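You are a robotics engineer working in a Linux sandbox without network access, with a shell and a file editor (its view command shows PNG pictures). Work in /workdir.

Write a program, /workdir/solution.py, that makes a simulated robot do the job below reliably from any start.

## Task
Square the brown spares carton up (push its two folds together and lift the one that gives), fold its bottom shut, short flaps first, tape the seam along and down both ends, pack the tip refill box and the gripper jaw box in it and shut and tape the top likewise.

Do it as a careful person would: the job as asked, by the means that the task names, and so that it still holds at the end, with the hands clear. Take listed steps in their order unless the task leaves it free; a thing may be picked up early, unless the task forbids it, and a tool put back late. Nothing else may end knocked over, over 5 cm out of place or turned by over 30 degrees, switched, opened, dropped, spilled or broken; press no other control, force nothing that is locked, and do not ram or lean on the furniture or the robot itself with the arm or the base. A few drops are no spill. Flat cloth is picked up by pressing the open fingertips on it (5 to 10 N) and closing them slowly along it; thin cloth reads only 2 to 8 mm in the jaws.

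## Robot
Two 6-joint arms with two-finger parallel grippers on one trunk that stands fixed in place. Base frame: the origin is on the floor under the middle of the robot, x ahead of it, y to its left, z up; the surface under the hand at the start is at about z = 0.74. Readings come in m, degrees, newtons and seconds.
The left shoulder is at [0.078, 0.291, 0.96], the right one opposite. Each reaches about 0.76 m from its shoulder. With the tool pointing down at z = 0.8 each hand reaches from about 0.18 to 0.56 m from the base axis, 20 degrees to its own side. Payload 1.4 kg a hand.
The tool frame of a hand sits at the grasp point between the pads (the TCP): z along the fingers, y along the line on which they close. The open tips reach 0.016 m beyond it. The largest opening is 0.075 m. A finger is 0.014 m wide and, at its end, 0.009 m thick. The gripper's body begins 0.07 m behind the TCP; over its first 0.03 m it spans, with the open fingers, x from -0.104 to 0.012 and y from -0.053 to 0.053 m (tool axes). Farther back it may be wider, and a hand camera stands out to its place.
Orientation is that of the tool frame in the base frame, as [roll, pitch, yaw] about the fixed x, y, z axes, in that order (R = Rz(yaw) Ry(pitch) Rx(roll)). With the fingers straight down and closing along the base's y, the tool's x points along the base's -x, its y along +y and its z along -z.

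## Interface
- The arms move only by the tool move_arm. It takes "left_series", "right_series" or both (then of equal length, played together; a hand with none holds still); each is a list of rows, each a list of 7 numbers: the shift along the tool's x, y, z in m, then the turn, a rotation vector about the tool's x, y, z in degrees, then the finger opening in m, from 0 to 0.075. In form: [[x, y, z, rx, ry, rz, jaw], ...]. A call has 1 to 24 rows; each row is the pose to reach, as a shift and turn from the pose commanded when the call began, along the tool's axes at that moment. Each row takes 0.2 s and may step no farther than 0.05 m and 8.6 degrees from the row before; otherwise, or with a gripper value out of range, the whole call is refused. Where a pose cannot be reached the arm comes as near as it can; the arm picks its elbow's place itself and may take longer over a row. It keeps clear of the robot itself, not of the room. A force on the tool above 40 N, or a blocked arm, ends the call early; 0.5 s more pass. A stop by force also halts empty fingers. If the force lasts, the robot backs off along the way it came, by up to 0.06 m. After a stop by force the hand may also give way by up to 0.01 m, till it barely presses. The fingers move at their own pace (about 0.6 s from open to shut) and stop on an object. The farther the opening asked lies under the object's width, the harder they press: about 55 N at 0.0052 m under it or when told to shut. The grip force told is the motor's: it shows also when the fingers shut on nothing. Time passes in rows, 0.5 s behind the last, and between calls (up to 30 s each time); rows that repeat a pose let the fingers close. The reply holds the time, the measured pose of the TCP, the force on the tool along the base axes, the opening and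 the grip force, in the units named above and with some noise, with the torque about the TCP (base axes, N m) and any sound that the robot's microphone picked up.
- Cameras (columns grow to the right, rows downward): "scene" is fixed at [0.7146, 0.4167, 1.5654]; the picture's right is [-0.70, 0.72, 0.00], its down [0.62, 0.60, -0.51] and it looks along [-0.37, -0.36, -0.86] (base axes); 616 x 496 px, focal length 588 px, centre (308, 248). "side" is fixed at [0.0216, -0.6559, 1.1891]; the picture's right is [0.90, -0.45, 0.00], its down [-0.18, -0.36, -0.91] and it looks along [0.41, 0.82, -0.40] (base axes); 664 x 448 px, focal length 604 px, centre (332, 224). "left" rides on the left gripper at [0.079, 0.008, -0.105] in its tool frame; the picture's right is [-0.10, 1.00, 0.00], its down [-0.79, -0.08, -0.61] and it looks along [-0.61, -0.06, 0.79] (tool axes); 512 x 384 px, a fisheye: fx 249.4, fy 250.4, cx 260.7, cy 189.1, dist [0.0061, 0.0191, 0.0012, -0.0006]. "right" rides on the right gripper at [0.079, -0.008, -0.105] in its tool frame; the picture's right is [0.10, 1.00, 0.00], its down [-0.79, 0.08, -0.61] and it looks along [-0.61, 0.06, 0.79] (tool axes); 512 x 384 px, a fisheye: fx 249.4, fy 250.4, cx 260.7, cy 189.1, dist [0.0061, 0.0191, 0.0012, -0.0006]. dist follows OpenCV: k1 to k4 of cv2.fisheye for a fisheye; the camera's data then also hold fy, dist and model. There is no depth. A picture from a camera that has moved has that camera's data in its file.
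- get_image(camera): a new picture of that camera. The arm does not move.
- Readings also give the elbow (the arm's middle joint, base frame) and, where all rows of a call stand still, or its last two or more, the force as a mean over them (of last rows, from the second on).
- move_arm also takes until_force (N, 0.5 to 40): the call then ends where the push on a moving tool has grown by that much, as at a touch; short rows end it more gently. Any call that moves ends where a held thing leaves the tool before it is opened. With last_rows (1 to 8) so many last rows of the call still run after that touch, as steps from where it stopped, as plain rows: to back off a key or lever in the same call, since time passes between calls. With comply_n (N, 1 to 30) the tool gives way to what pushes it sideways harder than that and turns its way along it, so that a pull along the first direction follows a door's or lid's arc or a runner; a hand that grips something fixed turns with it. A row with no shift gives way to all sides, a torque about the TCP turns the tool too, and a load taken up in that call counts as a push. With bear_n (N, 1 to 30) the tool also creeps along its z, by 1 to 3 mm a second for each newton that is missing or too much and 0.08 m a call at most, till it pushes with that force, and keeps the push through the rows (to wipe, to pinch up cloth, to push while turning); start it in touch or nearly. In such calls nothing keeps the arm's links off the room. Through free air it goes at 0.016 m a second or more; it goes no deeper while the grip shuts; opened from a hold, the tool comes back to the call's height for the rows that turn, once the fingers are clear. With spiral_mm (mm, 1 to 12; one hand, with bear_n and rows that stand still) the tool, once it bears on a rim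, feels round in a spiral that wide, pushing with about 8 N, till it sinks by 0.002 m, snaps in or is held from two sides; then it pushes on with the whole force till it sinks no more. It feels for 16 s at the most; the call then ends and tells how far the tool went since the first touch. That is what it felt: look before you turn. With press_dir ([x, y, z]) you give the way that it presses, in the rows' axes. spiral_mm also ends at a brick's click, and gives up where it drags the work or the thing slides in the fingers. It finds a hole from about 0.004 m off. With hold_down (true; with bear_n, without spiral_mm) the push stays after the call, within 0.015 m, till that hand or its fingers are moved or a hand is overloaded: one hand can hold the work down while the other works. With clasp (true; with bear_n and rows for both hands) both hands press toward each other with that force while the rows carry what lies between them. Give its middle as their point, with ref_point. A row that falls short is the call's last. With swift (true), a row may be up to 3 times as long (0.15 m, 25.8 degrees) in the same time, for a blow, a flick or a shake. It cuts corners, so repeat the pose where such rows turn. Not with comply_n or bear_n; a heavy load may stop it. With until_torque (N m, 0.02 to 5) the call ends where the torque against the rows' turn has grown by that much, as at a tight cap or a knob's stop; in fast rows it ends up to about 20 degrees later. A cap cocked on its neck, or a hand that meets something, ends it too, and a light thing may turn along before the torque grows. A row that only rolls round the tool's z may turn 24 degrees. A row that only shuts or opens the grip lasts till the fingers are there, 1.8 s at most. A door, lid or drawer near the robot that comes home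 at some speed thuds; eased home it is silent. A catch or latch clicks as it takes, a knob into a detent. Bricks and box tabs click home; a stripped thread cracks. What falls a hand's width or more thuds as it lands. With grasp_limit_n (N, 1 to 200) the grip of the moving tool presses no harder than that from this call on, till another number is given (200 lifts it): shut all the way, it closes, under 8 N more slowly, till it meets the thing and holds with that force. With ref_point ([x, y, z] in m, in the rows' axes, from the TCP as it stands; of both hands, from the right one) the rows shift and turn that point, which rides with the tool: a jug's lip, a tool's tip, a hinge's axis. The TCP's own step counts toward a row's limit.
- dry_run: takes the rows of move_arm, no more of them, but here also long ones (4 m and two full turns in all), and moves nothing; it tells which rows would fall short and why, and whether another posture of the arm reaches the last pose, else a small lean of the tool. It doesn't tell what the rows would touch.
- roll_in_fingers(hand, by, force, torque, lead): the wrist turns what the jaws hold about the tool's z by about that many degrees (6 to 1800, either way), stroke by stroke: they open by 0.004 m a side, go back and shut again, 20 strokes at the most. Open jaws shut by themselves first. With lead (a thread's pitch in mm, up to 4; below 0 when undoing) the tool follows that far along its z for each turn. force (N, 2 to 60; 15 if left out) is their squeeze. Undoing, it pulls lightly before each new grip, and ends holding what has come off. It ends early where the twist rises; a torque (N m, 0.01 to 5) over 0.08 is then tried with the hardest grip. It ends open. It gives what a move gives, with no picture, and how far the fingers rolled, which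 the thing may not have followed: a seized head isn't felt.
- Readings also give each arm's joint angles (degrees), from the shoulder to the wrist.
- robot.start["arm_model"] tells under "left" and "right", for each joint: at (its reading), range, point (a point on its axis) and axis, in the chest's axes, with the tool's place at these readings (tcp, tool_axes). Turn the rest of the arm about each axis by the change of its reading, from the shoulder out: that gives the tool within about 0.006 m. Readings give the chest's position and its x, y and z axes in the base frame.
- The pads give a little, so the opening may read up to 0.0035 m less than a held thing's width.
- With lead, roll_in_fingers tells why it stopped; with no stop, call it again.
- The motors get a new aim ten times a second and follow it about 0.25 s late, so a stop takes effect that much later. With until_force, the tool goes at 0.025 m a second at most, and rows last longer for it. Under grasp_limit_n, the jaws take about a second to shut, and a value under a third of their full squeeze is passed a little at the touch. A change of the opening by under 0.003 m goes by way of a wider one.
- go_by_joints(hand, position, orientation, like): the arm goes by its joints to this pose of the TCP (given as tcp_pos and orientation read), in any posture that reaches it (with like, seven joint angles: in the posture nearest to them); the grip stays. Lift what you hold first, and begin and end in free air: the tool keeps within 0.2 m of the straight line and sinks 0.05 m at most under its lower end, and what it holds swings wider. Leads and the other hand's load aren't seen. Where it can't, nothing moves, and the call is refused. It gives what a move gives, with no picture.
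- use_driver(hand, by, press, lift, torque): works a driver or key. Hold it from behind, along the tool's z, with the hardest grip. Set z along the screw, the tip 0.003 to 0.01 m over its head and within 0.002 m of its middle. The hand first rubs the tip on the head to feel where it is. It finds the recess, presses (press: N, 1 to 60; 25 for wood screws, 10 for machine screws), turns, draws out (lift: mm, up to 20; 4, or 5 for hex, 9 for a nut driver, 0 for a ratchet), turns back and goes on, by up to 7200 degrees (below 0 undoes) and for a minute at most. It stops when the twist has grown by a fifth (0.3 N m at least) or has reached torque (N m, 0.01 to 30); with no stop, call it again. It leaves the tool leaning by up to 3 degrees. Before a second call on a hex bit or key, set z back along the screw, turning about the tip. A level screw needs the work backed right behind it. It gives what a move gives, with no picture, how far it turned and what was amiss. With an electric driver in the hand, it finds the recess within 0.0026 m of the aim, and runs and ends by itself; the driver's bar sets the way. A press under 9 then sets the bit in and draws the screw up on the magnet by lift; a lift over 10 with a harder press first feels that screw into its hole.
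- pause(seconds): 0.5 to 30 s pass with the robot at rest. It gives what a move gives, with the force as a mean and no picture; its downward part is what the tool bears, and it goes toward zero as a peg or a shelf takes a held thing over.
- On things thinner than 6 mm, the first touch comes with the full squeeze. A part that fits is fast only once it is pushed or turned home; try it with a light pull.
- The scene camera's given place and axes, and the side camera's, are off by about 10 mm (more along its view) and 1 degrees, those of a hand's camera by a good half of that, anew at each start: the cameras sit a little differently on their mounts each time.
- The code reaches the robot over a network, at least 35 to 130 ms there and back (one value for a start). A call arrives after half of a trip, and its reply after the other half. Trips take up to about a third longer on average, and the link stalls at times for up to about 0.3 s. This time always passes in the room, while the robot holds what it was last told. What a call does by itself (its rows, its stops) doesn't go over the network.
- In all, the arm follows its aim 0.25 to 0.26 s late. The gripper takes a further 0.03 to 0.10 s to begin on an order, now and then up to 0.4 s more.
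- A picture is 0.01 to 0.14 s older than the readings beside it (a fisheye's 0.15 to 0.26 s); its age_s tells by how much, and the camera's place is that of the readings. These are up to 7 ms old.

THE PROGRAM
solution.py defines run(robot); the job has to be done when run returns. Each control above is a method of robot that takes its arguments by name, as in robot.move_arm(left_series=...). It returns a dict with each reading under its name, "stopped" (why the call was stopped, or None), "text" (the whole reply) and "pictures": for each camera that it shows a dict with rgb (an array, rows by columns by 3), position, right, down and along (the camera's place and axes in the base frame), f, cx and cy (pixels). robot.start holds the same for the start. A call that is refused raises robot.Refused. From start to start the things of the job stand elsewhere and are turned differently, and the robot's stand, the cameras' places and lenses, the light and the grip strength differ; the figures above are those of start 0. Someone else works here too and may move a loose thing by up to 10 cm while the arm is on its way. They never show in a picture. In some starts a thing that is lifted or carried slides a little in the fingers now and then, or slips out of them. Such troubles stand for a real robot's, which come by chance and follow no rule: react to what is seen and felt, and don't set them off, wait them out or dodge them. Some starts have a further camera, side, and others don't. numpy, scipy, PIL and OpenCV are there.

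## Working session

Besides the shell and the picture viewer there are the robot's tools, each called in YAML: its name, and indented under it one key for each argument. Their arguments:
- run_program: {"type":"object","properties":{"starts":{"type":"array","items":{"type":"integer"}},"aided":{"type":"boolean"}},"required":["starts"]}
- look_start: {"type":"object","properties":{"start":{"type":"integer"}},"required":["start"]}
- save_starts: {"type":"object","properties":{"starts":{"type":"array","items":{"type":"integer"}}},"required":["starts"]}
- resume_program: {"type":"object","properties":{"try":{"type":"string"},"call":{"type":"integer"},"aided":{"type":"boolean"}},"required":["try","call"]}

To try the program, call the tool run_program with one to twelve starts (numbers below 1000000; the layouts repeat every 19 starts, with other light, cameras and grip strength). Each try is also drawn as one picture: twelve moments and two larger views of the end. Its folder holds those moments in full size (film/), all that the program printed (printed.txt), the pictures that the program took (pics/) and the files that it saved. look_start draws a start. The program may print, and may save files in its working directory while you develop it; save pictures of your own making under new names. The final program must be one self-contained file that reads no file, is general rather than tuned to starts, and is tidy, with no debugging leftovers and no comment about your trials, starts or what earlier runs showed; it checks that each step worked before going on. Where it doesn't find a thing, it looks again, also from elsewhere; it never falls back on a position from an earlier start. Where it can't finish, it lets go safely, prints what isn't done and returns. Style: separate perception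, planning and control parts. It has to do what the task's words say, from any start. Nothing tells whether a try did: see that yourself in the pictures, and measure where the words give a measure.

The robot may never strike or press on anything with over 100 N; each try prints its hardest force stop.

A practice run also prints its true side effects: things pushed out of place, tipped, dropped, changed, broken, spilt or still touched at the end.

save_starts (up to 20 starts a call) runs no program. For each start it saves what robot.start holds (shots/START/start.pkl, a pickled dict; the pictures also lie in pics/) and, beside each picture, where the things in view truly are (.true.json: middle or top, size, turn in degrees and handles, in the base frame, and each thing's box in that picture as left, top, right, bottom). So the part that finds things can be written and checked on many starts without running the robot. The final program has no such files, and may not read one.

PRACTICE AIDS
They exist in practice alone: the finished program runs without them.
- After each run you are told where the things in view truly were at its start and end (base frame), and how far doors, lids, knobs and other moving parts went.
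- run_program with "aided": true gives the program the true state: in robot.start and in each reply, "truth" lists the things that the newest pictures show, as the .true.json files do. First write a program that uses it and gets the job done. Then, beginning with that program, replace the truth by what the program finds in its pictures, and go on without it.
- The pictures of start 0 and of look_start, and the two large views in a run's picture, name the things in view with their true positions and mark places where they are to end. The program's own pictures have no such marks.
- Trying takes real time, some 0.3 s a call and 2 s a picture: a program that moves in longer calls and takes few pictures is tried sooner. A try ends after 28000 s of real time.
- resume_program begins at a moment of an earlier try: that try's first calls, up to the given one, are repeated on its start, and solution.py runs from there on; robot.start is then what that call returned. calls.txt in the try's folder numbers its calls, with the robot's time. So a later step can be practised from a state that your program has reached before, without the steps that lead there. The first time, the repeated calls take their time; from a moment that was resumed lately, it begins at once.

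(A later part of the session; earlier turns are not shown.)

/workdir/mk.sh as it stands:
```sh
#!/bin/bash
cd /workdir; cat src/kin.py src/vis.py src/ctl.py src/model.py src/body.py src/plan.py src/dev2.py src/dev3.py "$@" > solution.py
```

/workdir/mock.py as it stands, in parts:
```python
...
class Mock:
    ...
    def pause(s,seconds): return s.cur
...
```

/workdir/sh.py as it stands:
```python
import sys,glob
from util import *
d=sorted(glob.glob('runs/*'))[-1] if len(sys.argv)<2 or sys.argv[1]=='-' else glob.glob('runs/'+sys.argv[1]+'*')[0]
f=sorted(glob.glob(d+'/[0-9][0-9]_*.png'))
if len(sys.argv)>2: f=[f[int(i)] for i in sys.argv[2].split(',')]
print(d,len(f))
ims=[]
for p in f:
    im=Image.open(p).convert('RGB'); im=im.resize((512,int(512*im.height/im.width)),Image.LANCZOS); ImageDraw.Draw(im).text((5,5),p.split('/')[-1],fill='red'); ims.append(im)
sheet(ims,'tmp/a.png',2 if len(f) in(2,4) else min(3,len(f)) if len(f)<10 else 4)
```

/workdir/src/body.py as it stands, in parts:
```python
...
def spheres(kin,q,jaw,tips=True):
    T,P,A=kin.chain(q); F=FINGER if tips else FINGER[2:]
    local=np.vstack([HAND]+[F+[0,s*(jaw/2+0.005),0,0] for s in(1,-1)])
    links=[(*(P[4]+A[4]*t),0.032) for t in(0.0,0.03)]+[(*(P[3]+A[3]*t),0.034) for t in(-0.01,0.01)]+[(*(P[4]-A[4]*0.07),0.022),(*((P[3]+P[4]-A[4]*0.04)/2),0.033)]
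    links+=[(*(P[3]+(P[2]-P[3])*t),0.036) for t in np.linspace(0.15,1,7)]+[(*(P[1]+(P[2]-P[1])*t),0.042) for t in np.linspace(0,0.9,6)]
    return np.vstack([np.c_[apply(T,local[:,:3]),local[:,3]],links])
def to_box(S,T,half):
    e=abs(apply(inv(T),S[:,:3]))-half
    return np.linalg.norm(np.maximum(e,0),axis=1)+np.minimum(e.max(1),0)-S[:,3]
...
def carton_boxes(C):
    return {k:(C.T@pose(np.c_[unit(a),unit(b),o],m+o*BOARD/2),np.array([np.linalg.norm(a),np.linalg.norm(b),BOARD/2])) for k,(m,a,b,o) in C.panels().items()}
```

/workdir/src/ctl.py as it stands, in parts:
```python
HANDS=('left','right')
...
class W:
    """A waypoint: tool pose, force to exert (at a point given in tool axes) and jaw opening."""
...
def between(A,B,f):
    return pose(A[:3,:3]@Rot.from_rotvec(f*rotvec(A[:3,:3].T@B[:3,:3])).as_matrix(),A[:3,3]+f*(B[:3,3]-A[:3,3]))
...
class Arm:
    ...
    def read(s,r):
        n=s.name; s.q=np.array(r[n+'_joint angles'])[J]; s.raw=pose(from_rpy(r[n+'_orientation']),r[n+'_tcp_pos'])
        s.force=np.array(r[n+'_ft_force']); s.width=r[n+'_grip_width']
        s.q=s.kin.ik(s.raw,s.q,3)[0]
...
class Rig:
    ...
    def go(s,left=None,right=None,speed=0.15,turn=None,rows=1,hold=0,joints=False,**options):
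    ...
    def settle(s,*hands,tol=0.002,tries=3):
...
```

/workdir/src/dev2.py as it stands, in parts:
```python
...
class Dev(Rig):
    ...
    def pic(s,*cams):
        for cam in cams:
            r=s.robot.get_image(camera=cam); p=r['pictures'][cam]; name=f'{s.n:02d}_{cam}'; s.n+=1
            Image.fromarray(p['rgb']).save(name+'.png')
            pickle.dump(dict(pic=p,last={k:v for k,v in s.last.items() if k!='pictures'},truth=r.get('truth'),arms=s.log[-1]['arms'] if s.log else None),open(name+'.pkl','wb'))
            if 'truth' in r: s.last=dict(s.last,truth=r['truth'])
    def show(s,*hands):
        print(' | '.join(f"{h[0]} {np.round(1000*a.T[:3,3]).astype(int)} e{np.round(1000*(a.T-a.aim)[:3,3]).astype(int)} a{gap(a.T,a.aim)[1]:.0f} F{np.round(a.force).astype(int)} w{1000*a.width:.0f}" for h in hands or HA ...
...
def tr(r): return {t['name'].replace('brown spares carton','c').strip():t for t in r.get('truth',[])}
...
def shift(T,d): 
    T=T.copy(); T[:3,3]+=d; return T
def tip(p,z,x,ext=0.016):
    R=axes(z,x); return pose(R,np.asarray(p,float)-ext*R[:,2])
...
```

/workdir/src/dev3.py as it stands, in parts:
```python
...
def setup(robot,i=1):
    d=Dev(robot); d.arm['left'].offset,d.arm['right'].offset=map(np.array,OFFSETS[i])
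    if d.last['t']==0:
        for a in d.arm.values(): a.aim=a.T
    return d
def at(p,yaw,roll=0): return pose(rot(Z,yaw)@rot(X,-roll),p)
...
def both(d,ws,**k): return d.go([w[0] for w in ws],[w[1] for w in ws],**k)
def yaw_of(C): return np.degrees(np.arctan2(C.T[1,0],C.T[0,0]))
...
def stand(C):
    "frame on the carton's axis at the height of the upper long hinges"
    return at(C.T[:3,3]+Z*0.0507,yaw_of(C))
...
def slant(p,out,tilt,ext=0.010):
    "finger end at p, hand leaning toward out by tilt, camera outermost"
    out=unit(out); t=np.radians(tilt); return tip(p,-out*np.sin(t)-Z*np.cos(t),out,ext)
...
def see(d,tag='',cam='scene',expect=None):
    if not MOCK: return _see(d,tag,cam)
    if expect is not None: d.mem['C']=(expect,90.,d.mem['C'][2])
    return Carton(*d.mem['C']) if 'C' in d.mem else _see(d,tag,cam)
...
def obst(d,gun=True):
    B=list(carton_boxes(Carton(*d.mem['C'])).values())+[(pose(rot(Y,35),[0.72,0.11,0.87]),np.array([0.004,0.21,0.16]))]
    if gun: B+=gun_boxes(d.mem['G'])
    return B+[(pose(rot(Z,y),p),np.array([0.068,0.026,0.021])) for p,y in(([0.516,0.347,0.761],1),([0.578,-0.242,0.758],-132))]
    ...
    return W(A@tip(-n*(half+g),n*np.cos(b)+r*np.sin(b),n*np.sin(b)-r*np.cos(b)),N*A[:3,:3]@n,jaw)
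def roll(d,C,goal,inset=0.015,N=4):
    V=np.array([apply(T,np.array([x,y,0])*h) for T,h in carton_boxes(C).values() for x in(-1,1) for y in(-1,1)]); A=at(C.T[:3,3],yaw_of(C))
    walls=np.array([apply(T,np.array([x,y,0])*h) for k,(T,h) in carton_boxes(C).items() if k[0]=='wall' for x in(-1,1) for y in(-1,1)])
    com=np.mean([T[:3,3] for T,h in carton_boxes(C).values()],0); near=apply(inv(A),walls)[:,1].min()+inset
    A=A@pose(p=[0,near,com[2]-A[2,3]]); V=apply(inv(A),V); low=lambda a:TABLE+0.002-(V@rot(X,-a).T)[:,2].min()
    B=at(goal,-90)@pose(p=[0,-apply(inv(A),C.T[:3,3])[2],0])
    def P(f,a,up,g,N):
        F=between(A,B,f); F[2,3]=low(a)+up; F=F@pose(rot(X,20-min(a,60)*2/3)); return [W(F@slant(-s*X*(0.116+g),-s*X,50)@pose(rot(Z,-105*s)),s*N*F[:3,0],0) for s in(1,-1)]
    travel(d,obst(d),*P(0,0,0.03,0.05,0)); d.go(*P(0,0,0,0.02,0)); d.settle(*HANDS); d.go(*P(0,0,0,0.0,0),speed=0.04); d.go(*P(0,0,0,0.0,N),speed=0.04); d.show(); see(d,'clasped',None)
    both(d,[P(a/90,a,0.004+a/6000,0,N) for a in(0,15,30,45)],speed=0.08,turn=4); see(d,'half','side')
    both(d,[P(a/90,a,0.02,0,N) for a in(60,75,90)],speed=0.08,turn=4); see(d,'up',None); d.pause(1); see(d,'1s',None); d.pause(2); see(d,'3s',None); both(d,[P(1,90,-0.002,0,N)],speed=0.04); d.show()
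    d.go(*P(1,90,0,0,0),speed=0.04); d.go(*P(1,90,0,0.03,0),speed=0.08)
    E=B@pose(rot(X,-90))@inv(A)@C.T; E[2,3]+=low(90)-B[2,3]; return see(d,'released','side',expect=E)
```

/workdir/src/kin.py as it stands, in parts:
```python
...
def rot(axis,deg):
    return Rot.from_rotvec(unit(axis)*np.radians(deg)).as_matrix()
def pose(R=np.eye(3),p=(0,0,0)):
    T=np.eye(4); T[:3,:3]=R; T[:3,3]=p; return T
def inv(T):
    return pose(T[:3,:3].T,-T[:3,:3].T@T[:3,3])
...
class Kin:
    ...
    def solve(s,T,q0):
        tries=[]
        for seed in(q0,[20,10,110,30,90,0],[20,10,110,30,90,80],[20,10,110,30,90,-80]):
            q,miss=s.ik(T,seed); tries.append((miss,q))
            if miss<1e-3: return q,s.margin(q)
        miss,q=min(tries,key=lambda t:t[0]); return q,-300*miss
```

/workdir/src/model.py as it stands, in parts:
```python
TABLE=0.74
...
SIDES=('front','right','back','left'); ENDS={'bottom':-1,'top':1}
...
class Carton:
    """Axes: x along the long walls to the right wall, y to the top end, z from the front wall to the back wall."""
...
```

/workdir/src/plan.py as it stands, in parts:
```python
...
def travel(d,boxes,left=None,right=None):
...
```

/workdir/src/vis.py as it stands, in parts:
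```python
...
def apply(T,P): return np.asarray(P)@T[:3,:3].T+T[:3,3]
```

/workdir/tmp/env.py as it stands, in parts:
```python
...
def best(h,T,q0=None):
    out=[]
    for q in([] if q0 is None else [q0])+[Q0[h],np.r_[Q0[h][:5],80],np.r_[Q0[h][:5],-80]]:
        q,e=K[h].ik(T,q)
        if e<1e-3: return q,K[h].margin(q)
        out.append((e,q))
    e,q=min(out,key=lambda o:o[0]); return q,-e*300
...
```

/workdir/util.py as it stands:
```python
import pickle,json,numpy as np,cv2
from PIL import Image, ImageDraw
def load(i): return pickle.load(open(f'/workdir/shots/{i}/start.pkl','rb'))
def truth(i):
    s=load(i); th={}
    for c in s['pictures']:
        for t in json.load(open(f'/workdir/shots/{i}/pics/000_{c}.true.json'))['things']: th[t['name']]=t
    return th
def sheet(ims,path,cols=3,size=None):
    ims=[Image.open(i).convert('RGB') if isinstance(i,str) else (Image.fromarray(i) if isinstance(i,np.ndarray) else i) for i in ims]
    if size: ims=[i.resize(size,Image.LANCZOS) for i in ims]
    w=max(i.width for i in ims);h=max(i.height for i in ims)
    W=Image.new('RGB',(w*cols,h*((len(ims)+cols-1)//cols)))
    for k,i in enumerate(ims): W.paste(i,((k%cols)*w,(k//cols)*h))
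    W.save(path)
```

resume_program:
  try: "runs/039_start1"
  call: 155
  aided: true

```text
start 1: the program ran to its end; ended at 405 s after 73 calls; force stops 0; side effects: none; picture: runs/042_start1/film.png
truly, at the start (base frame, m): brown spares carton middle [0.455, 0.088, 0.742], turned -106.0 degrees; tip refill box middle [0.516, 0.347, 0.761], turned 1.0 degrees; brown spares carton inside top [0.412, 0.1, 0.813], turned -106.0 degrees; gripper jaw box middle [0.578, -0.242, 0.758], turned -132.0 degrees; blue tape gun middle [0.38, -0.329, 0.769], turned -82.0 degrees; brown spares carton right wall middle [0.407, -0.081, 0.744], turned to 2.0 degrees (shut 90.0, open 0.0); brown spares carton right bottom flap middle [0.328, -0.058, 0.744], turned to -0.0 degrees (shut 90.0, open 0.0); brown spares carton right top flap middle [0.486, -0.103, 0.744], turned to -0.0 degrees (shut 90.0, open 0.0); brown spares carton back wall middle [0.417, -0.047, 0.751], turned to 178.0 degrees (shut 90.0, open 0.0); brown spares carton back bottom flap middle [0.334, -0.023, 0.751], turned to 0.0 degrees (shut 90.0, open 0.0); brown spares carton left bottom flap middle [0.385, 0.144, 0.748], turned to 0.0 degrees (shut 90.0, open 0.0)
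truly, at the end (base frame, m): brown spares carton middle [0.414, 0.006, 0.792], turned -90.0 degrees; tip refill box middle [0.516, 0.347, 0.761], turned 1.0 degrees; brown spares carton inside top [0.342, 0.007, 0.748], turned -90.0 degrees; gripper jaw box middle [0.578, -0.242, 0.758], turned -132.0 degrees; brown spares carton left top flap middle [0.343, 0.109, 0.875], turned to 1.5 degrees (shut 90.0, open 0.0); brown spares carton right top flap middle [0.342, -0.103, 0.875], turned to 1.3 degrees (shut 90.0, open 0.0); brown spares carton right wall middle [0.342, -0.103, 0.792], turned to 87.2 degrees (shut 90.0, open 0.0); brown spares carton left wall middle [0.343, 0.11, 0.792], turned to 87.2 degrees (shut 90.0, open 0.0); brown spares carton front top flap middle [0.414, 0.006, 0.879], turned to 0.3 degrees (shut 90.0, open 0.0); brown spares carton back top flap middle [0.271, 0.001, 0.879], turned to 0.6 degrees (shut 90.0, open 0.0); brown spares carton left bottom flap middle [0.344, 0.075, 0.75], turned to 97.0 degrees (shut 90.0, open 0.0); brown spares carton right bottom flap middle [0.34, -0.068, 0.75], turned to 97.2 degrees (shut 90.0, open 0.0); brown spares carton back wall middle [0.27, 0.001, 0.792], turned to 92.8 degrees (shut 90.0, open 0.0); brown spares carton front bottom flap middle [0.378, 0.007, 0.742], turned to 90.4 degrees (shut 90.0, open 0.0); brown spares carton back bottom flap middle [0.306, 0.0, 0.742], turned to 90.2 degrees (shut 90.0, open 0.0); blue tape gun middle [0.347, -0.42, 0.769], turned -83.0 degrees
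truly, parts that move: brown spares carton right wall turns from 90 (shut) to 0 (open) degrees: 2 at the start, 2 to 87.2 on the way, 87.2 at the end; brown spares carton right bottom flap turns from 90 (shut) to 0 (open) degrees: -0 at the start, -0 to 97.3 on the way, 97.2 at the end; brown spares carton right top flap turns from 90 (shut) to 0 (open) degrees: -0 at the start, -0.1 to 7.4 on the way, 1.3 at the end; brown spares carton back wall turns from 90 (shut) to 0 (open) degrees: 178 at the start, 92.8 to 178 on the way, 92.8 at the end; brown spares carton back bottom flap turns from 90 (shut) to 0 (open) degrees: 0 at the start, 0 to 90.5 on the way, 90.2 at the end; brown spares carton left bottom flap turns from 90 (shut) to 0 (open) degrees: 0 at the start, 0 to 97.2 on the way, 97 at the end; brown spares carton front bottom flap turns from 90 (shut) to 0 (open) degrees: 90.5 at the start, 90.4 to 90.5 on the way, 90.4 at the end; brown spares carton left wall turns from 90 (shut) to 0 (open) degrees: 87.2 at the start, 87.2 to 87.2 on the way, 87.2 at the end
resume 278.1 277.2
route right 0.0 3
r [ 320 -381  769] e[-8  3 -7] a1 F[ 0 -2 -4] w22
 gun {'centre': [0.347, -0.42, 0.769], 'size': [0.307, 0.125, 0.058], 'yaw': -83.0, 'tilt': 0, 'handles': [[0.318, -0.329, 0.769]]} []
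now [427 -24 861] yaw-32 uz0.00 v[ 0. -0. -1.] wall87 B:f90,r97,b90,l97 T:f1,r-0,b1,l0
left (50, -135) 14
right (0, 90) 14
carried [387   1 861] yaw-63 uz-0.00 v[ 0.  0. -1.] wall87 B:f90,r97,b90,l97 T:f1,r-0,b1,l0
left (0, -135) 24
right (-20, 135) 24
route left 0.0 3
route right 0.0 3
carried [392   1 861] yaw-87 uz-0.00 v[ 0.  0. -1.] wall87 B:f90,r97,b90,l97 T:f1,r-0,b1,l0
l [334 124 862] e[7 2 4] a1 F[-1  8  3] w0 | r [ 340 -130  859] e[ 1 -5  1] a1 F[ 2 -8  0] w0
clasped [396  -1 861] yaw-88 uz0.00 v[ 0. -0. -1.] wall87 B:f90,r97,b90,l97 T:f1,r-0,b2,l0
half [403   2 896] yaw-86 uz0.03 v[-0.52 -0.07 -0.85] wall87 B:f90,r97,b90,l97 T:f0,r-0,b1,l0
up [426   1 872] yaw-86 uz0.00 v[-0.66 -0.05 -0.75] wall87 B:f90,r97,b90,l97 T:f0,r-0,b8,l0
1s [427   1 872] yaw-86 uz0.00 v[-0.67 -0.05 -0.74] wall87 B:f90,r97,b90,l97 T:f0,r-0,b8,l0
3s [427   1 872] yaw-86 uz0.00 v[-0.67 -0.05 -0.74] wall87 B:f90,r97,b90,l97 T:f0,r-0,b8,l0
l [380 123 905] e[-1  0 31] a6 F[ 0 11 10] w0 | r [ 383 -128  901] e[ 3 -4 26] a5 F[ -2 -12   9] w0
released [601  11 829] yaw-97 uz0.00 v[-0.73  0.09  0.68] wall87 B:f90,r97,b90,l97 T:f0,r-0,b1,l1
l [528 144 837] e[-3  0 -6] a2 F[ 2  5 -2] w0 | r [ 504 -105  843] e[ 4 -3  0] a2 F[-2 -4  1] w0
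clasped [606  19 829] yaw-94 uz0.01 v[-0.74  0.06  0.67] wall87 B:f90,r97,b90,l97 T:f0,r6,b1,l5
half [488  13 798] yaw-93 uz0.01 v[0.06 0.   1.  ] wall87 B:f90,r97,b90,l97 T:f0,r7,b1,l6
up [392   5 845] yaw-93 uz-0.01 v[ 0.34 -0.03  0.94] wall87 B:f90,r97,b90,l97 T:f0,r7,b1,l6
1s [392   3 845] yaw-93 uz-0.00 v[ 0.34 -0.02  0.94] wall87 B:f90,r97,b90,l97 T:f0,r7,b1,l6
3s [391   3 845] yaw-93 uz-0.00 v[ 0.35 -0.02  0.94] wall87 B:f90,r97,b90,l97 T:f0,r7,b1,l6
l [370 125 913] e[ 0  1 -3] a1 F[ 0  6 -1] w0 | r [ 369 -124  913] e[-2  0 -3] a1 F[ 0 -5  0] w0
released [342   4 793] yaw-90 uz-0.00 v[ 0. -0.  1.] wall87 B:f90,r97,b90,l97 T:f0,r1,b1,l2
```

```bash
cd /workdir; head -8 runs/042_start1/printed.txt | cut -c1-200
```

```text
resume 278.1 277.2
route right 0.0 3
r [ 320 -381  769] e[-8  3 -7] a1 F[ 0 -2 -4] w22
 gun {'centre': [0.347, -0.42, 0.769], 'size': [0.307, 0.125, 0.058], 'yaw': -83.0, 'tilt': 0, 'handles': [[0.318, -0.329, 0.769]]} []
now [427 -24 861] yaw-32 uz0.00 v[ 0. -0. -1.] wall87 B:f90,r97,b90,l97 T:f1,r-0,b1,l0
left (50, -135) 14
right (0, 90) 14
carried [387   1 861] yaw-63 uz-0.00 v[ 0.  0. -1.] wall87 B:f90,r97,b90,l97 T:f1,r-0,b1,l0
```

```bash
cd /workdir
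cat > tmp/scan16.py <<'E'
exec(open('/workdir/tmp/env.py').read())
res=[]
for tilt in(45,55,65):
  for rl in(90,120,150,180):
    for a0 in(35,45,55):
      m=99;t=1;w=1;pl=1
      for p,a in(([0.38,0.12,0.814],0),([0.36,0,0.815],0),([0.36,0,0.92],45),([0.36,0,0.825],90),([0.36,0,0.87],90)):
        F=at(p,-90)@pose(rot(X,a0-a))
        for h,s in zip(HANDS,(1,-1)):
            T=F@slant(-s*X*0.125,-s*X,tilt)@pose(rot(Z,-rl*s)); q,mm=best(h,T); m=min(m,mm,q[2]-35); S=spheres(K[h],q,0,False)[:-6]
            t=min(t,(S[:,2]-S[:,3]).min()-0.74); pl=min(pl,to_box(S,pose(p=[0,0,0.82]),np.array([0.165,0.45,0.04])).min()); w=min(w,(abs(apply(inv(F),S[:,:3])[:,0])-S[:,3]).min()-0.118)
      print(tilt,rl,a0,f'm{m:.0f} table{1000*t:.0f} wall{1000*w:.0f} plate{1000*pl:.0f}') if m>5 else 0
E
python3 tmp/scan16.py
```

```text
45 90 55 m11 table34 wall7 plate57
45 120 55 m13 table44 wall8 plate39
45 150 55 m15 table44 wall9 plate39
45 180 45 m5 table30 wall10 plate68
45 180 55 m9 table26 wall10 plate39
55 90 55 m16 table24 wall9 plate70
55 120 45 m7 table21 wall11 plate50
55 120 55 m18 table28 wall11 plate49
55 150 45 m10 table20 wall11 plate56
55 150 55 m15 table31 wall11 plate46
55 180 45 m7 table16 wall13 plate75
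55 180 55 m9 table14 wall13 plate53
65 90 45 m10 table10 wall11 plate79
65 90 55 m12 table14 wall11 plate85
65 120 45 m13 table-1 wall13 plate61
65 120 55 m12 table13 wall13 plate60
65 150 35 m5 table-22 wall13 plate77
65 150 45 m15 table-2 wall13 plate63
65 150 55 m12 table17 wall13 plate55
65 180 45 m6 table2 wall14 plate90
65 180 55 m6 table3 wall14 plate74
```

```bash
cd /workdir; python3 - <<'E'
s=open('/workdir/src/dev3.py').read()
s=s[:s.index('def roll(')]+'''def roll(d,C,goal,near=0.01,N=6):
    boxes=carton_boxes(C).values(); V=np.array([apply(T,np.array([x,y,0])*h) for T,h in boxes for x in(-1,1) for y in(-1,1)])
    A=at(np.mean([T[:3,3] for T,h in boxes],0),yaw_of(C))@pose(p=[0,-near,0]); V=apply(inv(A),V); low=lambda a:TABLE+0.002-(V@rot(X,-a).T)[:,2].min()
    B=at(goal,-90)@pose(p=[0,-apply(inv(A),C.T[:3,3])[2],0])
    def P(f,a,up,g,N):
        F=between(A,B,f); F[2,3]=low(a)+up; F=F@pose(rot(X,52-a)); return [W(F@slant(-s*X*(0.116+g),-s*X,48)@pose(rot(Z,-135*s)),s*N*F[:3,0],0) for s in(1,-1)]
    travel(d,obst(d),*P(0,0,0.02,0.04,0)); d.go(*P(0,0,0,0.02,0)); d.settle(*HANDS); d.go(*P(0,0,0,0.0,0),speed=0.04); d.go(*P(0,0,0,0.0,N),speed=0.04); d.show(); see(d,'clasped',None)
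    both(d,[P(a/90,a,0.022,0,N) for a in(0,15,30,45)],speed=0.08,turn=4); see(d,'half','side')
    both(d,[P(a/90,a,0.022,0,N) for a in(60,75,90)],speed=0.08,turn=4); see(d,'up',None); both(d,[P(1,90,-0.002,0,N)],speed=0.04); d.show(); see(d,'down',None)
    d.go(*P(1,90,0,0,0),speed=0.04); d.go(*P(1,90,0,0.03,0),speed=0.08)
    E=B@pose(rot(X,-90))@inv(A)@C.T; E[2,3]+=low(90)-B[2,3]; return see(d,'released','side',expect=E)
'''
open('/workdir/src/dev3.py','w').write(s)
E
cat > exp27.py <<'E'
RESUME='042_start1'
def run(robot):
    d=setup(robot); L,R=d.arm['left'],d.arm['right']; C=see(d,'now',None)
    C=roll(d,C,[0.40,0,0]); C=roll(d,C,[0.36,0,0],0.02); d.pic('scene')
    travel(d,obst(d),slant([0.3,0.3,1.0],Y,10),slant([0.3,-0.3,1.0],-Y,10))
E
grep -n image runs/042_start1/calls.txt | tail -8; ./mk.sh exp27.py; python3 mock.py 1 042_start1 342 | grep -v ' gun \|heard\|^l ' | cut -c1-100
```

```text
167:167 299.2 s get_image
181:181 329.5 s get_image
193:193 354.6 s get_image
203:203 369.7 s get_image
210:210 379.9 s get_image
220:220 394.3 s get_image
227:227 404.9 s get_image
228:228 405.3 s get_image
resume 337.4 337.4
route left 0.0 3
out of reach left 0.057 [ 23. -11. 174. -54.  85.  76.]
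route right 0.0 3
out of reach left 0.033 [ 27.  12. 174. -75.  89.  77.]
out of reach left 0.023 [ 31.  13. 174. -73.  92.  79.]
route left 0.0 2
route right 0.0 2
mock ok 31 399.69999999999993
```

```bash
cd /workdir; python3 mock.py 1 042_start1 354.6 | grep -v ' gun \|heard\|^l ' | cut -c1-100
```

```text
resume 354.4 354.4
route left 0.0 2
route left 0.0 2
route right 0.0 2
mock ok 30 411.19999999999993
```

resume_program:
  try: "runs/042_start1"
  call: 193
  aided: true

```text
start 1: the program ran to its end; ended at 422 s after 36 calls; force stops 0; side effects: none; picture: runs/043_start1/film.png
truly, at the start (base frame, m): brown spares carton middle [0.455, 0.088, 0.742], turned -106.0 degrees; tip refill box middle [0.516, 0.347, 0.761], turned 1.0 degrees; brown spares carton inside top [0.412, 0.1, 0.813], turned -106.0 degrees; gripper jaw box middle [0.578, -0.242, 0.758], turned -132.0 degrees; blue tape gun middle [0.38, -0.329, 0.769], turned -82.0 degrees; brown spares carton right wall middle [0.407, -0.081, 0.744], turned to 2.0 degrees (shut 90.0, open 0.0); brown spares carton right bottom flap middle [0.328, -0.058, 0.744], turned to -0.0 degrees (shut 90.0, open 0.0); brown spares carton right top flap middle [0.486, -0.103, 0.744], turned to -0.0 degrees (shut 90.0, open 0.0); brown spares carton back wall middle [0.417, -0.047, 0.751], turned to 178.0 degrees (shut 90.0, open 0.0); brown spares carton back bottom flap middle [0.334, -0.023, 0.751], turned to 0.0 degrees (shut 90.0, open 0.0); brown spares carton left bottom flap middle [0.385, 0.144, 0.748], turned to 0.0 degrees (shut 90.0, open 0.0)
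truly, at the end (base frame, m): brown spares carton middle [0.434, 0.009, 0.792], turned -87.0 degrees; tip refill box middle [0.516, 0.347, 0.761], turned 1.0 degrees; brown spares carton inside top [0.362, 0.006, 0.748], turned -87.0 degrees; gripper jaw box middle [0.578, -0.242, 0.758], turned -132.0 degrees; brown spares carton left top flap middle [0.357, 0.109, 0.875], turned to 0.0 degrees (shut 90.0, open 0.0); brown spares carton right top flap middle [0.368, -0.104, 0.875], turned to -0.0 degrees (shut 90.0, open 0.0); blue tape gun middle [0.347, -0.421, 0.769], turned -82.0 degrees; brown spares carton left wall middle [0.357, 0.109, 0.792], turned to 87.2 degrees (shut 90.0, open 0.0); brown spares carton right wall middle [0.368, -0.104, 0.792], turned to 87.2 degrees (shut 90.0, open 0.0); brown spares carton back top flap middle [0.292, -0.004, 0.879], turned to 1.3 degrees (shut 90.0, open 0.0); brown spares carton front top flap middle [0.434, 0.009, 0.879], turned to -0.1 degrees (shut 90.0, open 0.0); brown spares carton left bottom flap middle [0.361, 0.074, 0.75], turned to 96.5 degrees (shut 90.0, open 0.0); brown spares carton right bottom flap middle [0.365, -0.069, 0.75], turned to 96.5 degrees (shut 90.0, open 0.0); brown spares carton back wall middle [0.291, -0.004, 0.792], turned to 92.8 degrees (shut 90.0, open 0.0); brown spares carton back bottom flap middle [0.327, -0.003, 0.742], turned to 90.2 degrees (shut 90.0, open 0.0); brown spares carton front bottom flap middle [0.399, 0.007, 0.742], turned to 90.4 degrees (shut 90.0, open 0.0)
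truly, parts that move: brown spares carton right wall turns from 90 (shut) to 0 (open) degrees: 2 at the start, 2 to 87.2 on the way, 87.2 at the end; brown spares carton right bottom flap turns from 90 (shut) to 0 (open) degrees: -0 at the start, -0 to 97.3 on the way, 96.5 at the end; brown spares carton right top flap turns from 90 (shut) to 0 (open) degrees: -0 at the start, -0 to -0 on the way, -0 at the end; brown spares carton back wall turns from 90 (shut) to 0 (open) degrees: 178 at the start, 92.8 to 178 on the way, 92.8 at the end; brown spares carton back bottom flap turns from 90 (shut) to 0 (open) degrees: 0 at the start, 0 to 90.5 on the way, 90.2 at the end; brown spares carton left bottom flap turns from 90 (shut) to 0 (open) degrees: 0 at the start, 0 to 97.2 on the way, 96.5 at the end; brown spares carton front bottom flap turns from 90 (shut) to 0 (open) degrees: 90.5 at the start, 90.4 to 90.5 on the way, 90.4 at the end; brown spares carton left wall turns from 90 (shut) to 0 (open) degrees: 87.2 at the start, 87.2 to 87.2 on the way, 87.2 at the end
resume 354.4 353.9
now [389   1 861] yaw-87 uz0.00 v[ 0. -0. -1.] wall87 B:f90,r97,b90,l97 T:f1,r-0,b1,l0
route left 0.0 2
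l [376 125 860] e[8 2 3] a2 F[-2  8  2] w0 | r [ 383 -128  853] e[ 2 -5 -3] a2 F[ 1 -7  1] w0
clasped [398   1 861] yaw-87 uz0.00 v[ 0. -0. -1.] wall87 B:f90,r97,b90,l97 T:f1,r-0,b2,l0
half [393   3 892] yaw-85 uz0.01 v[-0.72 -0.08 -0.69] wall87 B:f90,r97,b90,l97 T:f-0,r-0,b1,l0
up [394   3 836] yaw-85 uz-0.00 v[-1.   -0.09 -0.02] wall87 B:f90,r97,b90,l97 T:f-0,r-0,b1,l0
l [390 126 826] e[-2  3 -2] a2 F[-3  8  2] w0 | r [ 394 -126  827] e[ 2 -3  0] a1 F[-2 -7  1] w0
down [399   3 814] yaw-85 uz-0.00 v[-1.   -0.08 -0.01] wall87 B:f90,r97,b90,l97 T:f-0,r-0,b1,l0
released [400   3 813] yaw-86 uz0.00 v[-1.   -0.07 -0.  ] wall87 B:f90,r97,b90,l97 T:f-0,r-0,b1,l0
route left 0.0 2
route right 0.0 2
l [361 126 820] e[7 2 2] a2 F[-3  8  2] w0 | r [ 373 -128  818] e[ 1 -5  0] a2 F[ 0 -9  1] w0
clasped [407   4 813] yaw-86 uz0.00 v[-1.   -0.07  0.  ] wall87 B:f90,r97,b90,l97 T:f-0,r-0,b1,l0
half [381   4 844] yaw-85 uz0.01 v[-0.68 -0.05  0.73] wall87 B:f90,r97,b90,l97 T:f-0,r-0,b1,l0
up [356   3 816] yaw-87 uz-0.01 v[ 0.   -0.01  1.  ] wall87 B:f90,r97,b90,l97 T:f-0,r-0,b1,l0
l [363 127 828] e[-1  4 -2] a2 F[-2  6  1] w0 | r [ 366 -127  829] e[ 2 -3 -1] a2 F[-2 -7 -1] w0
down [361   2 794] yaw-87 uz-0.00 v[-0.01 -0.    1.  ] wall87 B:f90,r97,b90,l97 T:f-0,r-0,b1,l0
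released [363   3 793] yaw-87 uz-0.00 v[-0. -0.  1.] wall87 B:f90,r97,b90,l96 T:f-0,r-0,b1,l0
```

```bash
cd /workdir
cat >> src/dev3.py <<'E'
def splay(d,C):
    S=stand(C)
    def P(deg,N=0,dz=0,off=0):
        a=np.radians(deg); return [W(S@tip(-s*X*(0.105+0.055*np.sin(a)-(0.009+off)*np.cos(a))+Z*(0.055*np.cos(a)+0.004*np.sin(a)-0.004+dz),-Z,-Y,0.012),N*S[:3,:3]@(-s*X*np.cos(a)-Z*np.sin(a)),0) for s in(1,-1)]
    travel(d,obst(d),*P(0,0,0.05,0.012)); d.go(*P(0,0,0,0.012)); d.settle(*HANDS)
    for a in(10,25,40,55):
        d.go(*P(a,3),speed=0.04); see(d,a,None)
    d.show(); d.pause(4); both(d,[P(25),P(0),P(0,0,0.06)],speed=0.06); return see(d,'splayed','side')
E
cat > exp28.py <<'E'
RESUME='043_start1'
def run(robot):
    d=setup(robot); L,R=d.arm['left'],d.arm['right']; C=see(d,'now',None)
    C=splay(d,C); d.pause(5); see(d,'5s',None)
    travel(d,obst(d),slant([0.3,0.3,1.0],Y,10),slant([0.3,-0.3,1.0],-Y,10))
E
tail -1 runs/043_start1/calls.txt; ./mk.sh exp28.py; python3 mock.py 1 043_start1 | grep -v ' gun \|heard\|^l ' | cut -c1-100
```

```text
229 422.4 s move_arm
resume 422.4 422.4
mock ok 13 450.49999999999983
```

resume_program:
  try: "runs/043_start1"
  call: 229
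  aided: true

```text
start 1: the program ran to its end; ended at 465 s after 16 calls; force stops 0; side effects: none; picture: runs/044_start1/film.png
truly, at the start (base frame, m): brown spares carton middle [0.455, 0.088, 0.742], turned -106.0 degrees; tip refill box middle [0.516, 0.347, 0.761], turned 1.0 degrees; brown spares carton inside top [0.412, 0.1, 0.813], turned -106.0 degrees; gripper jaw box middle [0.578, -0.242, 0.758], turned -132.0 degrees; blue tape gun middle [0.38, -0.329, 0.769], turned -82.0 degrees; brown spares carton right wall middle [0.407, -0.081, 0.744], turned to 2.0 degrees (shut 90.0, open 0.0); brown spares carton right bottom flap middle [0.328, -0.058, 0.744], turned to -0.0 degrees (shut 90.0, open 0.0); brown spares carton right top flap middle [0.486, -0.103, 0.744], turned to -0.0 degrees (shut 90.0, open 0.0); brown spares carton back wall middle [0.417, -0.047, 0.751], turned to 178.0 degrees (shut 90.0, open 0.0); brown spares carton back bottom flap middle [0.334, -0.023, 0.751], turned to 0.0 degrees (shut 90.0, open 0.0); brown spares carton left bottom flap middle [0.385, 0.144, 0.748], turned to 0.0 degrees (shut 90.0, open 0.0)
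truly, at the end (base frame, m): brown spares carton middle [0.434, 0.007, 0.792], turned -89.0 degrees; tip refill box middle [0.516, 0.347, 0.761], turned 1.0 degrees; brown spares carton inside top [0.362, 0.006, 0.748], turned -89.0 degrees; gripper jaw box middle [0.578, -0.242, 0.758], turned -132.0 degrees; brown spares carton right top flap middle [0.365, -0.12, 0.871], turned to -26.2 degrees (shut 90.0, open 0.0); brown spares carton left top flap middle [0.359, 0.125, 0.871], turned to -26.8 degrees (shut 90.0, open 0.0); blue tape gun middle [0.347, -0.421, 0.769], turned -82.0 degrees; brown spares carton right wall middle [0.364, -0.104, 0.792], turned to 87.2 degrees (shut 90.0, open 0.0); brown spares carton left wall middle [0.36, 0.109, 0.792], turned to 87.2 degrees (shut 90.0, open 0.0); brown spares carton back top flap middle [0.291, -0.002, 0.879], turned to 1.3 degrees (shut 90.0, open 0.0); brown spares carton right bottom flap middle [0.362, -0.069, 0.749], turned to 95.7 degrees (shut 90.0, open 0.0); brown spares carton front top flap middle [0.434, 0.007, 0.879], turned to -0.1 degrees (shut 90.0, open 0.0); brown spares carton left bottom flap middle [0.362, 0.074, 0.749], turned to 95.6 degrees (shut 90.0, open 0.0); brown spares carton back wall middle [0.29, -0.002, 0.792], turned to 92.8 degrees (shut 90.0, open 0.0); brown spares carton back bottom flap middle [0.326, -0.002, 0.742], turned to 90.2 degrees (shut 90.0, open 0.0); brown spares carton front bottom flap middle [0.398, 0.006, 0.742], turned to 90.3 degrees (shut 90.0, open 0.0)
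truly, parts that move: brown spares carton right wall turns from 90 (shut) to 0 (open) degrees: 2 at the start, 2 to 87.2 on the way, 87.2 at the end; brown spares carton right bottom flap turns from 90 (shut) to 0 (open) degrees: -0 at the start, -0 to 97.3 on the way, 95.7 at the end; brown spares carton right top flap turns from 90 (shut) to 0 (open) degrees: -0 at the start, -49.6 to -0 on the way, -26.2 at the end; brown spares carton back wall turns from 90 (shut) to 0 (open) degrees: 178 at the start, 92.8 to 178 on the way, 92.8 at the end; brown spares carton back bottom flap turns from 90 (shut) to 0 (open) degrees: 0 at the start, 0 to 90.4 on the way, 90.2 at the end; brown spares carton left bottom flap turns from 90 (shut) to 0 (open) degrees: 0 at the start, 0 to 97.1 on the way, 95.6 at the end; brown spares carton left wall turns from 90 (shut) to 0 (open) degrees: 87.2 at the start, 87.2 to 87.2 on the way, 87.2 at the end; brown spares carton front bottom flap turns from 90 (shut) to 0 (open) degrees: 90.4 at the start, 90.3 to 90.4 on the way, 90.3 at the end
resume 422.4 422.2
now [362   2 793] yaw-88 uz-0.00 v[ 0. -0.  1.] wall87 B:f90,r97,b90,l97 T:f-0,r-0,b1,l0
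10 [366   2 793] yaw-89 uz0.00 v[-0.  0.  1.] wall87 B:f90,r96,b90,l96 T:f-0,r-8,b1,l-9
25 [366   2 793] yaw-89 uz-0.00 v[-0. -0.  1.] wall87 B:f90,r96,b90,l96 T:f-0,r-14,b1,l-15
40 [366   2 793] yaw-89 uz0.00 v[0. 0. 1.] wall87 B:f90,r96,b90,l96 T:f-0,r-28,b1,l-33
55 [366   2 793] yaw-89 uz0.00 v[-0.  0.  1.] wall87 B:f90,r96,b90,l96 T:f-0,r-48,b1,l-50
l [362 141 886] e[ 6 -7 -1] a2 F[ 2 -5  2] w0 | r [ 372 -136  886] e[4 6 0] a1 F[2 4 4] w0
splayed [362   2 793] yaw-89 uz0.00 v[0. 0. 1.] wall87 B:f90,r96,b90,l96 T:f-0,r-26,b1,l-27
5s [362   2 793] yaw-89 uz0.00 v[0. 0. 1.] wall87 B:f90,r96,b90,l96 T:f-0,r-26,b1,l-27
```

```bash
cd /workdir; cat >> src/dev3.py <<'E'
def pack(d,C,h,name,size,du,dv,tilt):
    a=d.arm[h]; s=1 if h=='left' else -1; t=tr(d.last).get(name) or tr(d.robot.start)[name]; S=stand(C); S[2,3]=TABLE+0.0085
    B=at(t['centre'],t['yaw']); opts=[]
    for flip in(0,180):
        for pitch in(0,10,20):
            off=(0.003-0.0017*pitch)+s*du
            g=pose(rot(Y,pitch)@np.diag([1.,-1,-1]),[off,0,size[2]/2-0.002]); F=B@pose(rot(Z,flip)); q,m=a.kin.solve(shift(F@g,0.06*Z),a.q); opts.append((min(m,q[2]-35,25)-pitch*0.3,pitch,F,g))
    m,pitch,F,g=max(opts,key=lambda o:o[0]); print(h,m,pitch)
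    travel(d,obst(d),**{h:W(shift(F@g,0.05*Z),jaw=0.075)}); d.settle(h); d.go(**{h:F@g},speed=0.06); d.settle(h); d.go(**{h:W(jaw=0.0)},rows=5); d.show(h)
    d.go(**{h:shift(F@g,0.08*Z)}); d.pause(1); d.show(h); a.load=(1.0,np.zeros(3))
    a.held=np.array([(*apply(inv(g),[x,0,0]),0.03) for x in np.linspace(-0.05,0.05,4)])
    def put(v,dz,tl):
        R=rot(X,-tl); E=S@pose(R@rot(Z,180*(s>0)),[du,v,size[2]/2*np.cos(np.radians(tl))+size[1]/2*abs(np.sin(np.radians(tl)))+dz]); return E@g
    travel(d,obst(d)[:-2],**{h:put(0.3*dv,0.19,0)}); d.settle(h); see(d,'over','side'); d.pic(h)
    d.go(**{h:put(0.4*dv,0.12,tilt*0.3)},speed=0.06); d.settle(h); d.go(**{h:put(0.75*dv,0.05,tilt)},speed=0.05); d.show(h); see(d,'in',None)
    d.go(**{h:put(dv,0.002,tilt)},speed=0.04); d.show(h); see(d,'down',h); a.load=(0,np.zeros(3)); a.held=None
    d.go(**{h:W(jaw=size[1]+0.006)},rows=4); d.go(**{h:[put(0.75*dv,0.03,tilt),put(0.2*dv,0.10,0),put(0,0.17,0)]},speed=0.06); d.pic(h)
    travel(d,obst(d),**{h:slant([0.3,0.3*s,1.0],Y*s,10)}); C=see(d,'packed'); t=tr(d.last).get(name)
    if t: print(apply(inv(stand(C)),t['centre']),t['yaw']-yaw_of(C),t['tilt'])
    return C
E
cat > exp29.py <<'E'
RESUME='044_start1'
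def run(robot):
    d=setup(robot); L,R=d.arm['left'],d.arm['right']; C=see(d,'now')
    C=pack(d,C,'right','gripper jaw box',(0.125,0.05,0.036),-0.015,0.038,-15)
    C=pack(d,C,'left','tip refill box',(0.135,0.052,0.042),-0.025,-0.026,10)
E
tail -1 runs/044_start1/calls.txt; ./mk.sh exp29.py; python3 mock.py 1 044_start1 | grep -v ' gun \|heard\|^l ' | cut -c1-100
cat > tmp/t1.py <<'E'
exec(open('/workdir/tmp/env.py').read())
S=at([0.362,0,0.7485],-90); C=Carton(pose(rot(Z,-90)@rot(X,90),[0.362,0,0.7946]),90.,{**{('bottom',n):90. for n in SIDES},('top','left'):-26,('top','right'):-26})
for h,s,size,du,dv,tilt in(('right',-1,(0.125,0.05,0.036),-0.015,0.038,-15),('left',1,(0.135,0.052,0.042),-0.025,-0.026,10)):
  for pitch in(0,10,20):
    g=pose(rot(Y,pitch)@np.diag([1.,-1,-1]),[(0.003-0.0017*pitch)+s*du,0,size[2]/2-0.002])
    for v,dz,tl in((0.4*dv,0.06,0.3*tilt),(0.75*dv,0.05,tilt),(dv,0.002,tilt)):
        T=S@pose(rot(X,-tl)@rot(Z,180*(s>0)),[du,v,size[2]/2*np.cos(np.radians(tl))+size[1]/2*abs(np.sin(np.radians(tl)))+dz])@g
        q,m=best(h,T); Sp=spheres(K[h],q,size[1]); print(h,pitch,dz,round(m),{k[0][0]+k[1][0]:round(1000*to_box(Sp,*b).min()) for k,b in carton_boxes(C).items() if k[0]!='bottom'})
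E
python3 tmp/t1.py
```

```text
245 465.3 s move_arm
resume 465.3 465.3
right 4.792624314301612 20
r [ 590 -223  788] e[ 1  8 14] a2 F[1 1 1] w0
r [ 587 -223  868] e[-1  7 14] a2 F[1 1 1] w0
route right 0.0 3
r [388  34 831] e[ 2  0 -6] a2 F[1 1 1] w0
r [398  31 782] e[ 3 -3 -7] a1 F[1 1 1] w0
[ 0.248  0.212 -0.086] -43.01272085506308 0
left 19.0 20
route left 0.0 3
[-0.342  0.16  -0.083] 89.98727914493692 0
mock ok 44 531.7
right 0 0.06 29 {'wf': 20, 'tf': 8, 'wr': 93, 'tr': 49, 'wb': 49, 'tb': 25, 'wl': 53, 'tl': 39}
right 0 0.05 42 {'wf': 9, 'tf': 11, 'wr': 83, 'tr': 42, 'wb': 49, 'tb': 24, 'wl': 41, 'tl': 33}
right 0 0.002 49 {'wf': -1, 'tf': 2, 'wr': 37, 'tr': 20, 'wb': 33, 'tb': 33, 'wl': 13, 'tl': 13}
right 10 0.06 39 {'wf': 20, 'tf': 8, 'wr': 77, 'tr': 38, 'wb': 49, 'tb': 24, 'wl': 60, 'tl': 39}
right 10 0.05 52 {'wf': 9, 'tf': 11, 'wr': 68, 'tr': 34, 'wb': 48, 'tb': 20, 'wl': 50, 'tl': 33}
right 10 0.002 60 {'wf': -1, 'tf': 1, 'wr': 22, 'tr': 12, 'wb': 32, 'tb': 30, 'wl': 12, 'tl': 12}
right 20 0.06 49 {'wf': 20, 'tf': 7, 'wr': 59, 'tr': 31, 'wb': 49, 'tb': 24, 'wl': 55, 'tl': 41}
right 20 0.05 62 {'wf': 9, 'tf': 10, 'wr': 51, 'tr': 27, 'wb': 46, 'tb': 17, 'wl': 48, 'tl': 34}
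right 20 0.002 70 {'wf': -1, 'tf': 1, 'wr': 8, 'tr': 6, 'wb': 32, 'tb': 27, 'wl': 16, 'tl': 13}
left 0 0.06 22 {'wf': 44, 'tf': 22, 'wr': 59, 'tr': 42, 'wb': 24, 'tb': 11, 'wl': 95, 'tl': 53}
left 0 0.05 16 {'wf': 48, 'tf': 21, 'wr': 48, 'tr': 37, 'wb': 16, 'tb': 13, 'wl': 90, 'tl': 47}
left 0 0.002 25 {'wf': 29, 'tf': 6, 'wr': 16, 'tr': 16, 'wb': 10, 'tb': 6, 'wl': 43, 'tl': 23}
left 10 0.06 32 {'wf': 44, 'tf': 22, 'wr': 64, 'tr': 42, 'wb': 24, 'tb': 11, 'wl': 83, 'tl': 41}
left 10 0.05 26 {'wf': 48, 'tf': 18, 'wr': 56, 'tr': 37, 'wb': 16, 'tb': 12, 'wl': 74, 'tl': 36}
left 10 0.002 35 {'wf': 29, 'tf': 18, 'wr': 16, 'tr': 16, 'wb': 10, 'tb': 6, 'wl': 28, 'tl': 15}
left 20 0.06 42 {'wf': 44, 'tf': 22, 'wr': 57, 'tr': 44, 'wb': 24, 'tb': 10, 'wl': 65, 'tl': 34}
left 20 0.05 37 {'wf': 48, 'tf': 18, 'wr': 53, 'tr': 38, 'wb': 16, 'tb': 12, 'wl': 57, 'tl': 30}
left 20 0.002 46 {'wf': 28, 'tf': 23, 'wr': 23, 'tr': 17, 'wb': 10, 'tb': 5, 'wl': 13, 'tl': 9}
```

resume_program:
  try: "runs/044_start1"
  call: 245
  aided: true

```text
start 1: the program ran to its end; ended at 547 s after 50 calls; force stops 0; side effects: none; picture: runs/045_start1/film.png
truly, at the start (base frame, m): brown spares carton middle [0.455, 0.088, 0.742], turned -106.0 degrees; tip refill box middle [0.516, 0.347, 0.761], turned 1.0 degrees; brown spares carton inside top [0.412, 0.1, 0.813], turned -106.0 degrees; gripper jaw box middle [0.578, -0.242, 0.758], turned -132.0 degrees; blue tape gun middle [0.38, -0.329, 0.769], turned -82.0 degrees; brown spares carton right wall middle [0.407, -0.081, 0.744], turned to 2.0 degrees (shut 90.0, open 0.0); brown spares carton right bottom flap middle [0.328, -0.058, 0.744], turned to -0.0 degrees (shut 90.0, open 0.0); brown spares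 carton right top flap middle [0.486, -0.103, 0.744], turned to -0.0 degrees (shut 90.0, open 0.0); brown spares carton back wall middle [0.417, -0.047, 0.751], turned to 178.0 degrees (shut 90.0, open 0.0); brown spares carton back bottom flap middle [0.334, -0.023, 0.751], turned to 0.0 degrees (shut 90.0, open 0.0); brown spares carton left bottom flap middle [0.385, 0.144, 0.748], turned to 0.0 degrees (shut 90.0, open 0.0)
truly, at the end (base frame, m): brown spares carton middle [0.448, 0.007, 0.792], turned -89.0 degrees; tip refill box middle [0.346, 0.024, 0.768], turned -87.0 degrees; brown spares carton inside top [0.376, 0.006, 0.748], turned -89.0 degrees; gripper jaw box middle [0.415, 0.009, 0.765], turned -85.0 degrees; brown spares carton left top flap middle [0.374, 0.126, 0.871], turned to -26.7 degrees (shut 90.0, open 0.0); brown spares carton right top flap middle [0.378, -0.119, 0.871], turned to -26.1 degrees (shut 90.0, open 0.0); blue tape gun middle [0.347, -0.421, 0.769], turned -82.0 degrees; brown spares carton right wall middle [0.377, -0.104, 0.792], turned to 87.2 degrees (shut 90.0, open 0.0); brown spares carton left wall middle [0.375, 0.11, 0.792], turned to 87.2 degrees (shut 90.0, open 0.0); brown spares carton back top flap middle [0.305, -0.001, 0.879], turned to 0.3 degrees (shut 90.0, open 0.0); brown spares carton right bottom flap middle [0.375, -0.068, 0.746], turned to 90.0 degrees (shut 90.0, open 0.0); brown spares carton front top flap middle [0.448, 0.007, 0.879], turned to -0.1 degrees (shut 90.0, open 0.0); brown spares carton left bottom flap middle [0.377, 0.074, 0.746], turned to 90.0 degrees (shut 90.0, open 0.0); brown spares carton back wall middle [0.304, -0.001, 0.792], turned to 92.8 degrees (shut 90.0, open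 0.0); brown spares carton back bottom flap middle [0.34, -0.001, 0.742], turned to 90.1 degrees (shut 90.0, open 0.0); brown spares carton front bottom flap middle [0.412, 0.007, 0.742], turned to 90.3 degrees (shut 90.0, open 0.0)
truly, parts that move: brown spares carton right wall turns from 90 (shut) to 0 (open) degrees: 2 at the start, 2 to 87.2 on the way, 87.2 at the end; brown spares carton right bottom flap turns from 90 (shut) to 0 (open) degrees: -0 at the start, -0 to 96.6 on the way, 90 at the end; brown spares carton right top flap turns from 90 (shut) to 0 (open) degrees: -0 at the start, -49.6 to -0 on the way, -26.1 at the end; brown spares carton back wall turns from 90 (shut) to 0 (open) degrees: 178 at the start, 92.8 to 178 on the way, 92.8 at the end; brown spares carton back bottom flap turns from 90 (shut) to 0 (open) degrees: 0 at the start, 0 to 90.2 on the way, 90.1 at the end; brown spares carton left bottom flap turns from 90 (shut) to 0 (open) degrees: 0 at the start, 0 to 93.2 on the way, 90 at the end; brown spares carton left top flap turns from 90 (shut) to 0 (open) degrees: 0 at the start, -50.3 to 0 on the way, -26.7 at the end; brown spares carton left wall turns from 90 (shut) to 0 (open) degrees: 87.2 at the start, 87.2 to 87.2 on the way, 87.2 at the end
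resume 465.3 465.0
now [362   2 793] yaw-89 uz0.00 v[-0.  0.  1.] wall87 B:f90,r96,b90,l96 T:f-0,r-26,b1,l-27
right 4.792478789222621 20
r [ 590 -231  772] e[ 1 -1 -2] a1 F[-3  0  2] w49
r [ 584 -232  844] e[ -5  -2 -10] a2 F[ 0  0 -2] w49
route right 0.0 3
over [362   2 793] yaw-89 uz0.00 v[-0.  0.  1.] wall87 B:f90,r96,b90,l96 T:f-0,r-26,b1,l-27
r [384  30 835] e[-2 -4 -3] a1 F[0 0 0] w49
in [362   2 793] yaw-89 uz0.00 v[-0.  0.  1.] wall87 B:f90,r96,b90,l96 T:f-0,r-26,b1,l-27
r [395  33 791] e[ 0 -1  1] a1 F[0 0 0] w49
down [369   2 793] yaw-89 uz-0.00 v[ 0. -0.  1.] wall87 B:f90,r94,b90,l93 T:f-0,r-26,b1,l-27
packed [376   3 793] yaw-89 uz0.00 v[0. 0. 1.] wall87 B:f90,r90,b90,l90 T:f-0,r-26,b0,l-27
[-0.005  0.035 -0.079] 2.279461522764038 0
left 19.0 20
l [574 348 782] e[3 0 2] a1 F[ 1 -1  5] w47
l [569 347 857] e[-3 -1 -3] a1 F[-1  0 -1] w47
route left 0.0 3
over [376   3 793] yaw-89 uz0.00 v[0. 0. 1.] wall87 B:f90,r90,b90,l90 T:f-0,r-26,b0,l-27
l [361 -33 844] e[ 0 -5  1] a1 F[0 0 1] w47
in [376   3 793] yaw-89 uz0.00 v[0. 0. 1.] wall87 B:f90,r90,b90,l90 T:f-0,r-26,b0,l-27
l [355 -31 797] e[ 1 -3  3] a1 F[0 1 2] w47
down [376   3 793] yaw-89 uz0.00 v[0. 0. 1.] wall87 B:f90,r90,b90,l90 T:f-0,r-26,b0,l-27
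packed [376   3 793] yaw-89 uz0.00 v[0. 0. 1.] wall87 B:f90,r90,b90,l90 T:f-0,r-26,b0,l-27
[-0.021 -0.03  -0.076] 2.48156751923905 0
```

```bash
cd /workdir; python3 sh.py 045 1,2,3,4,5,7,8,9,10
```

```text
runs/045_start1 9
```

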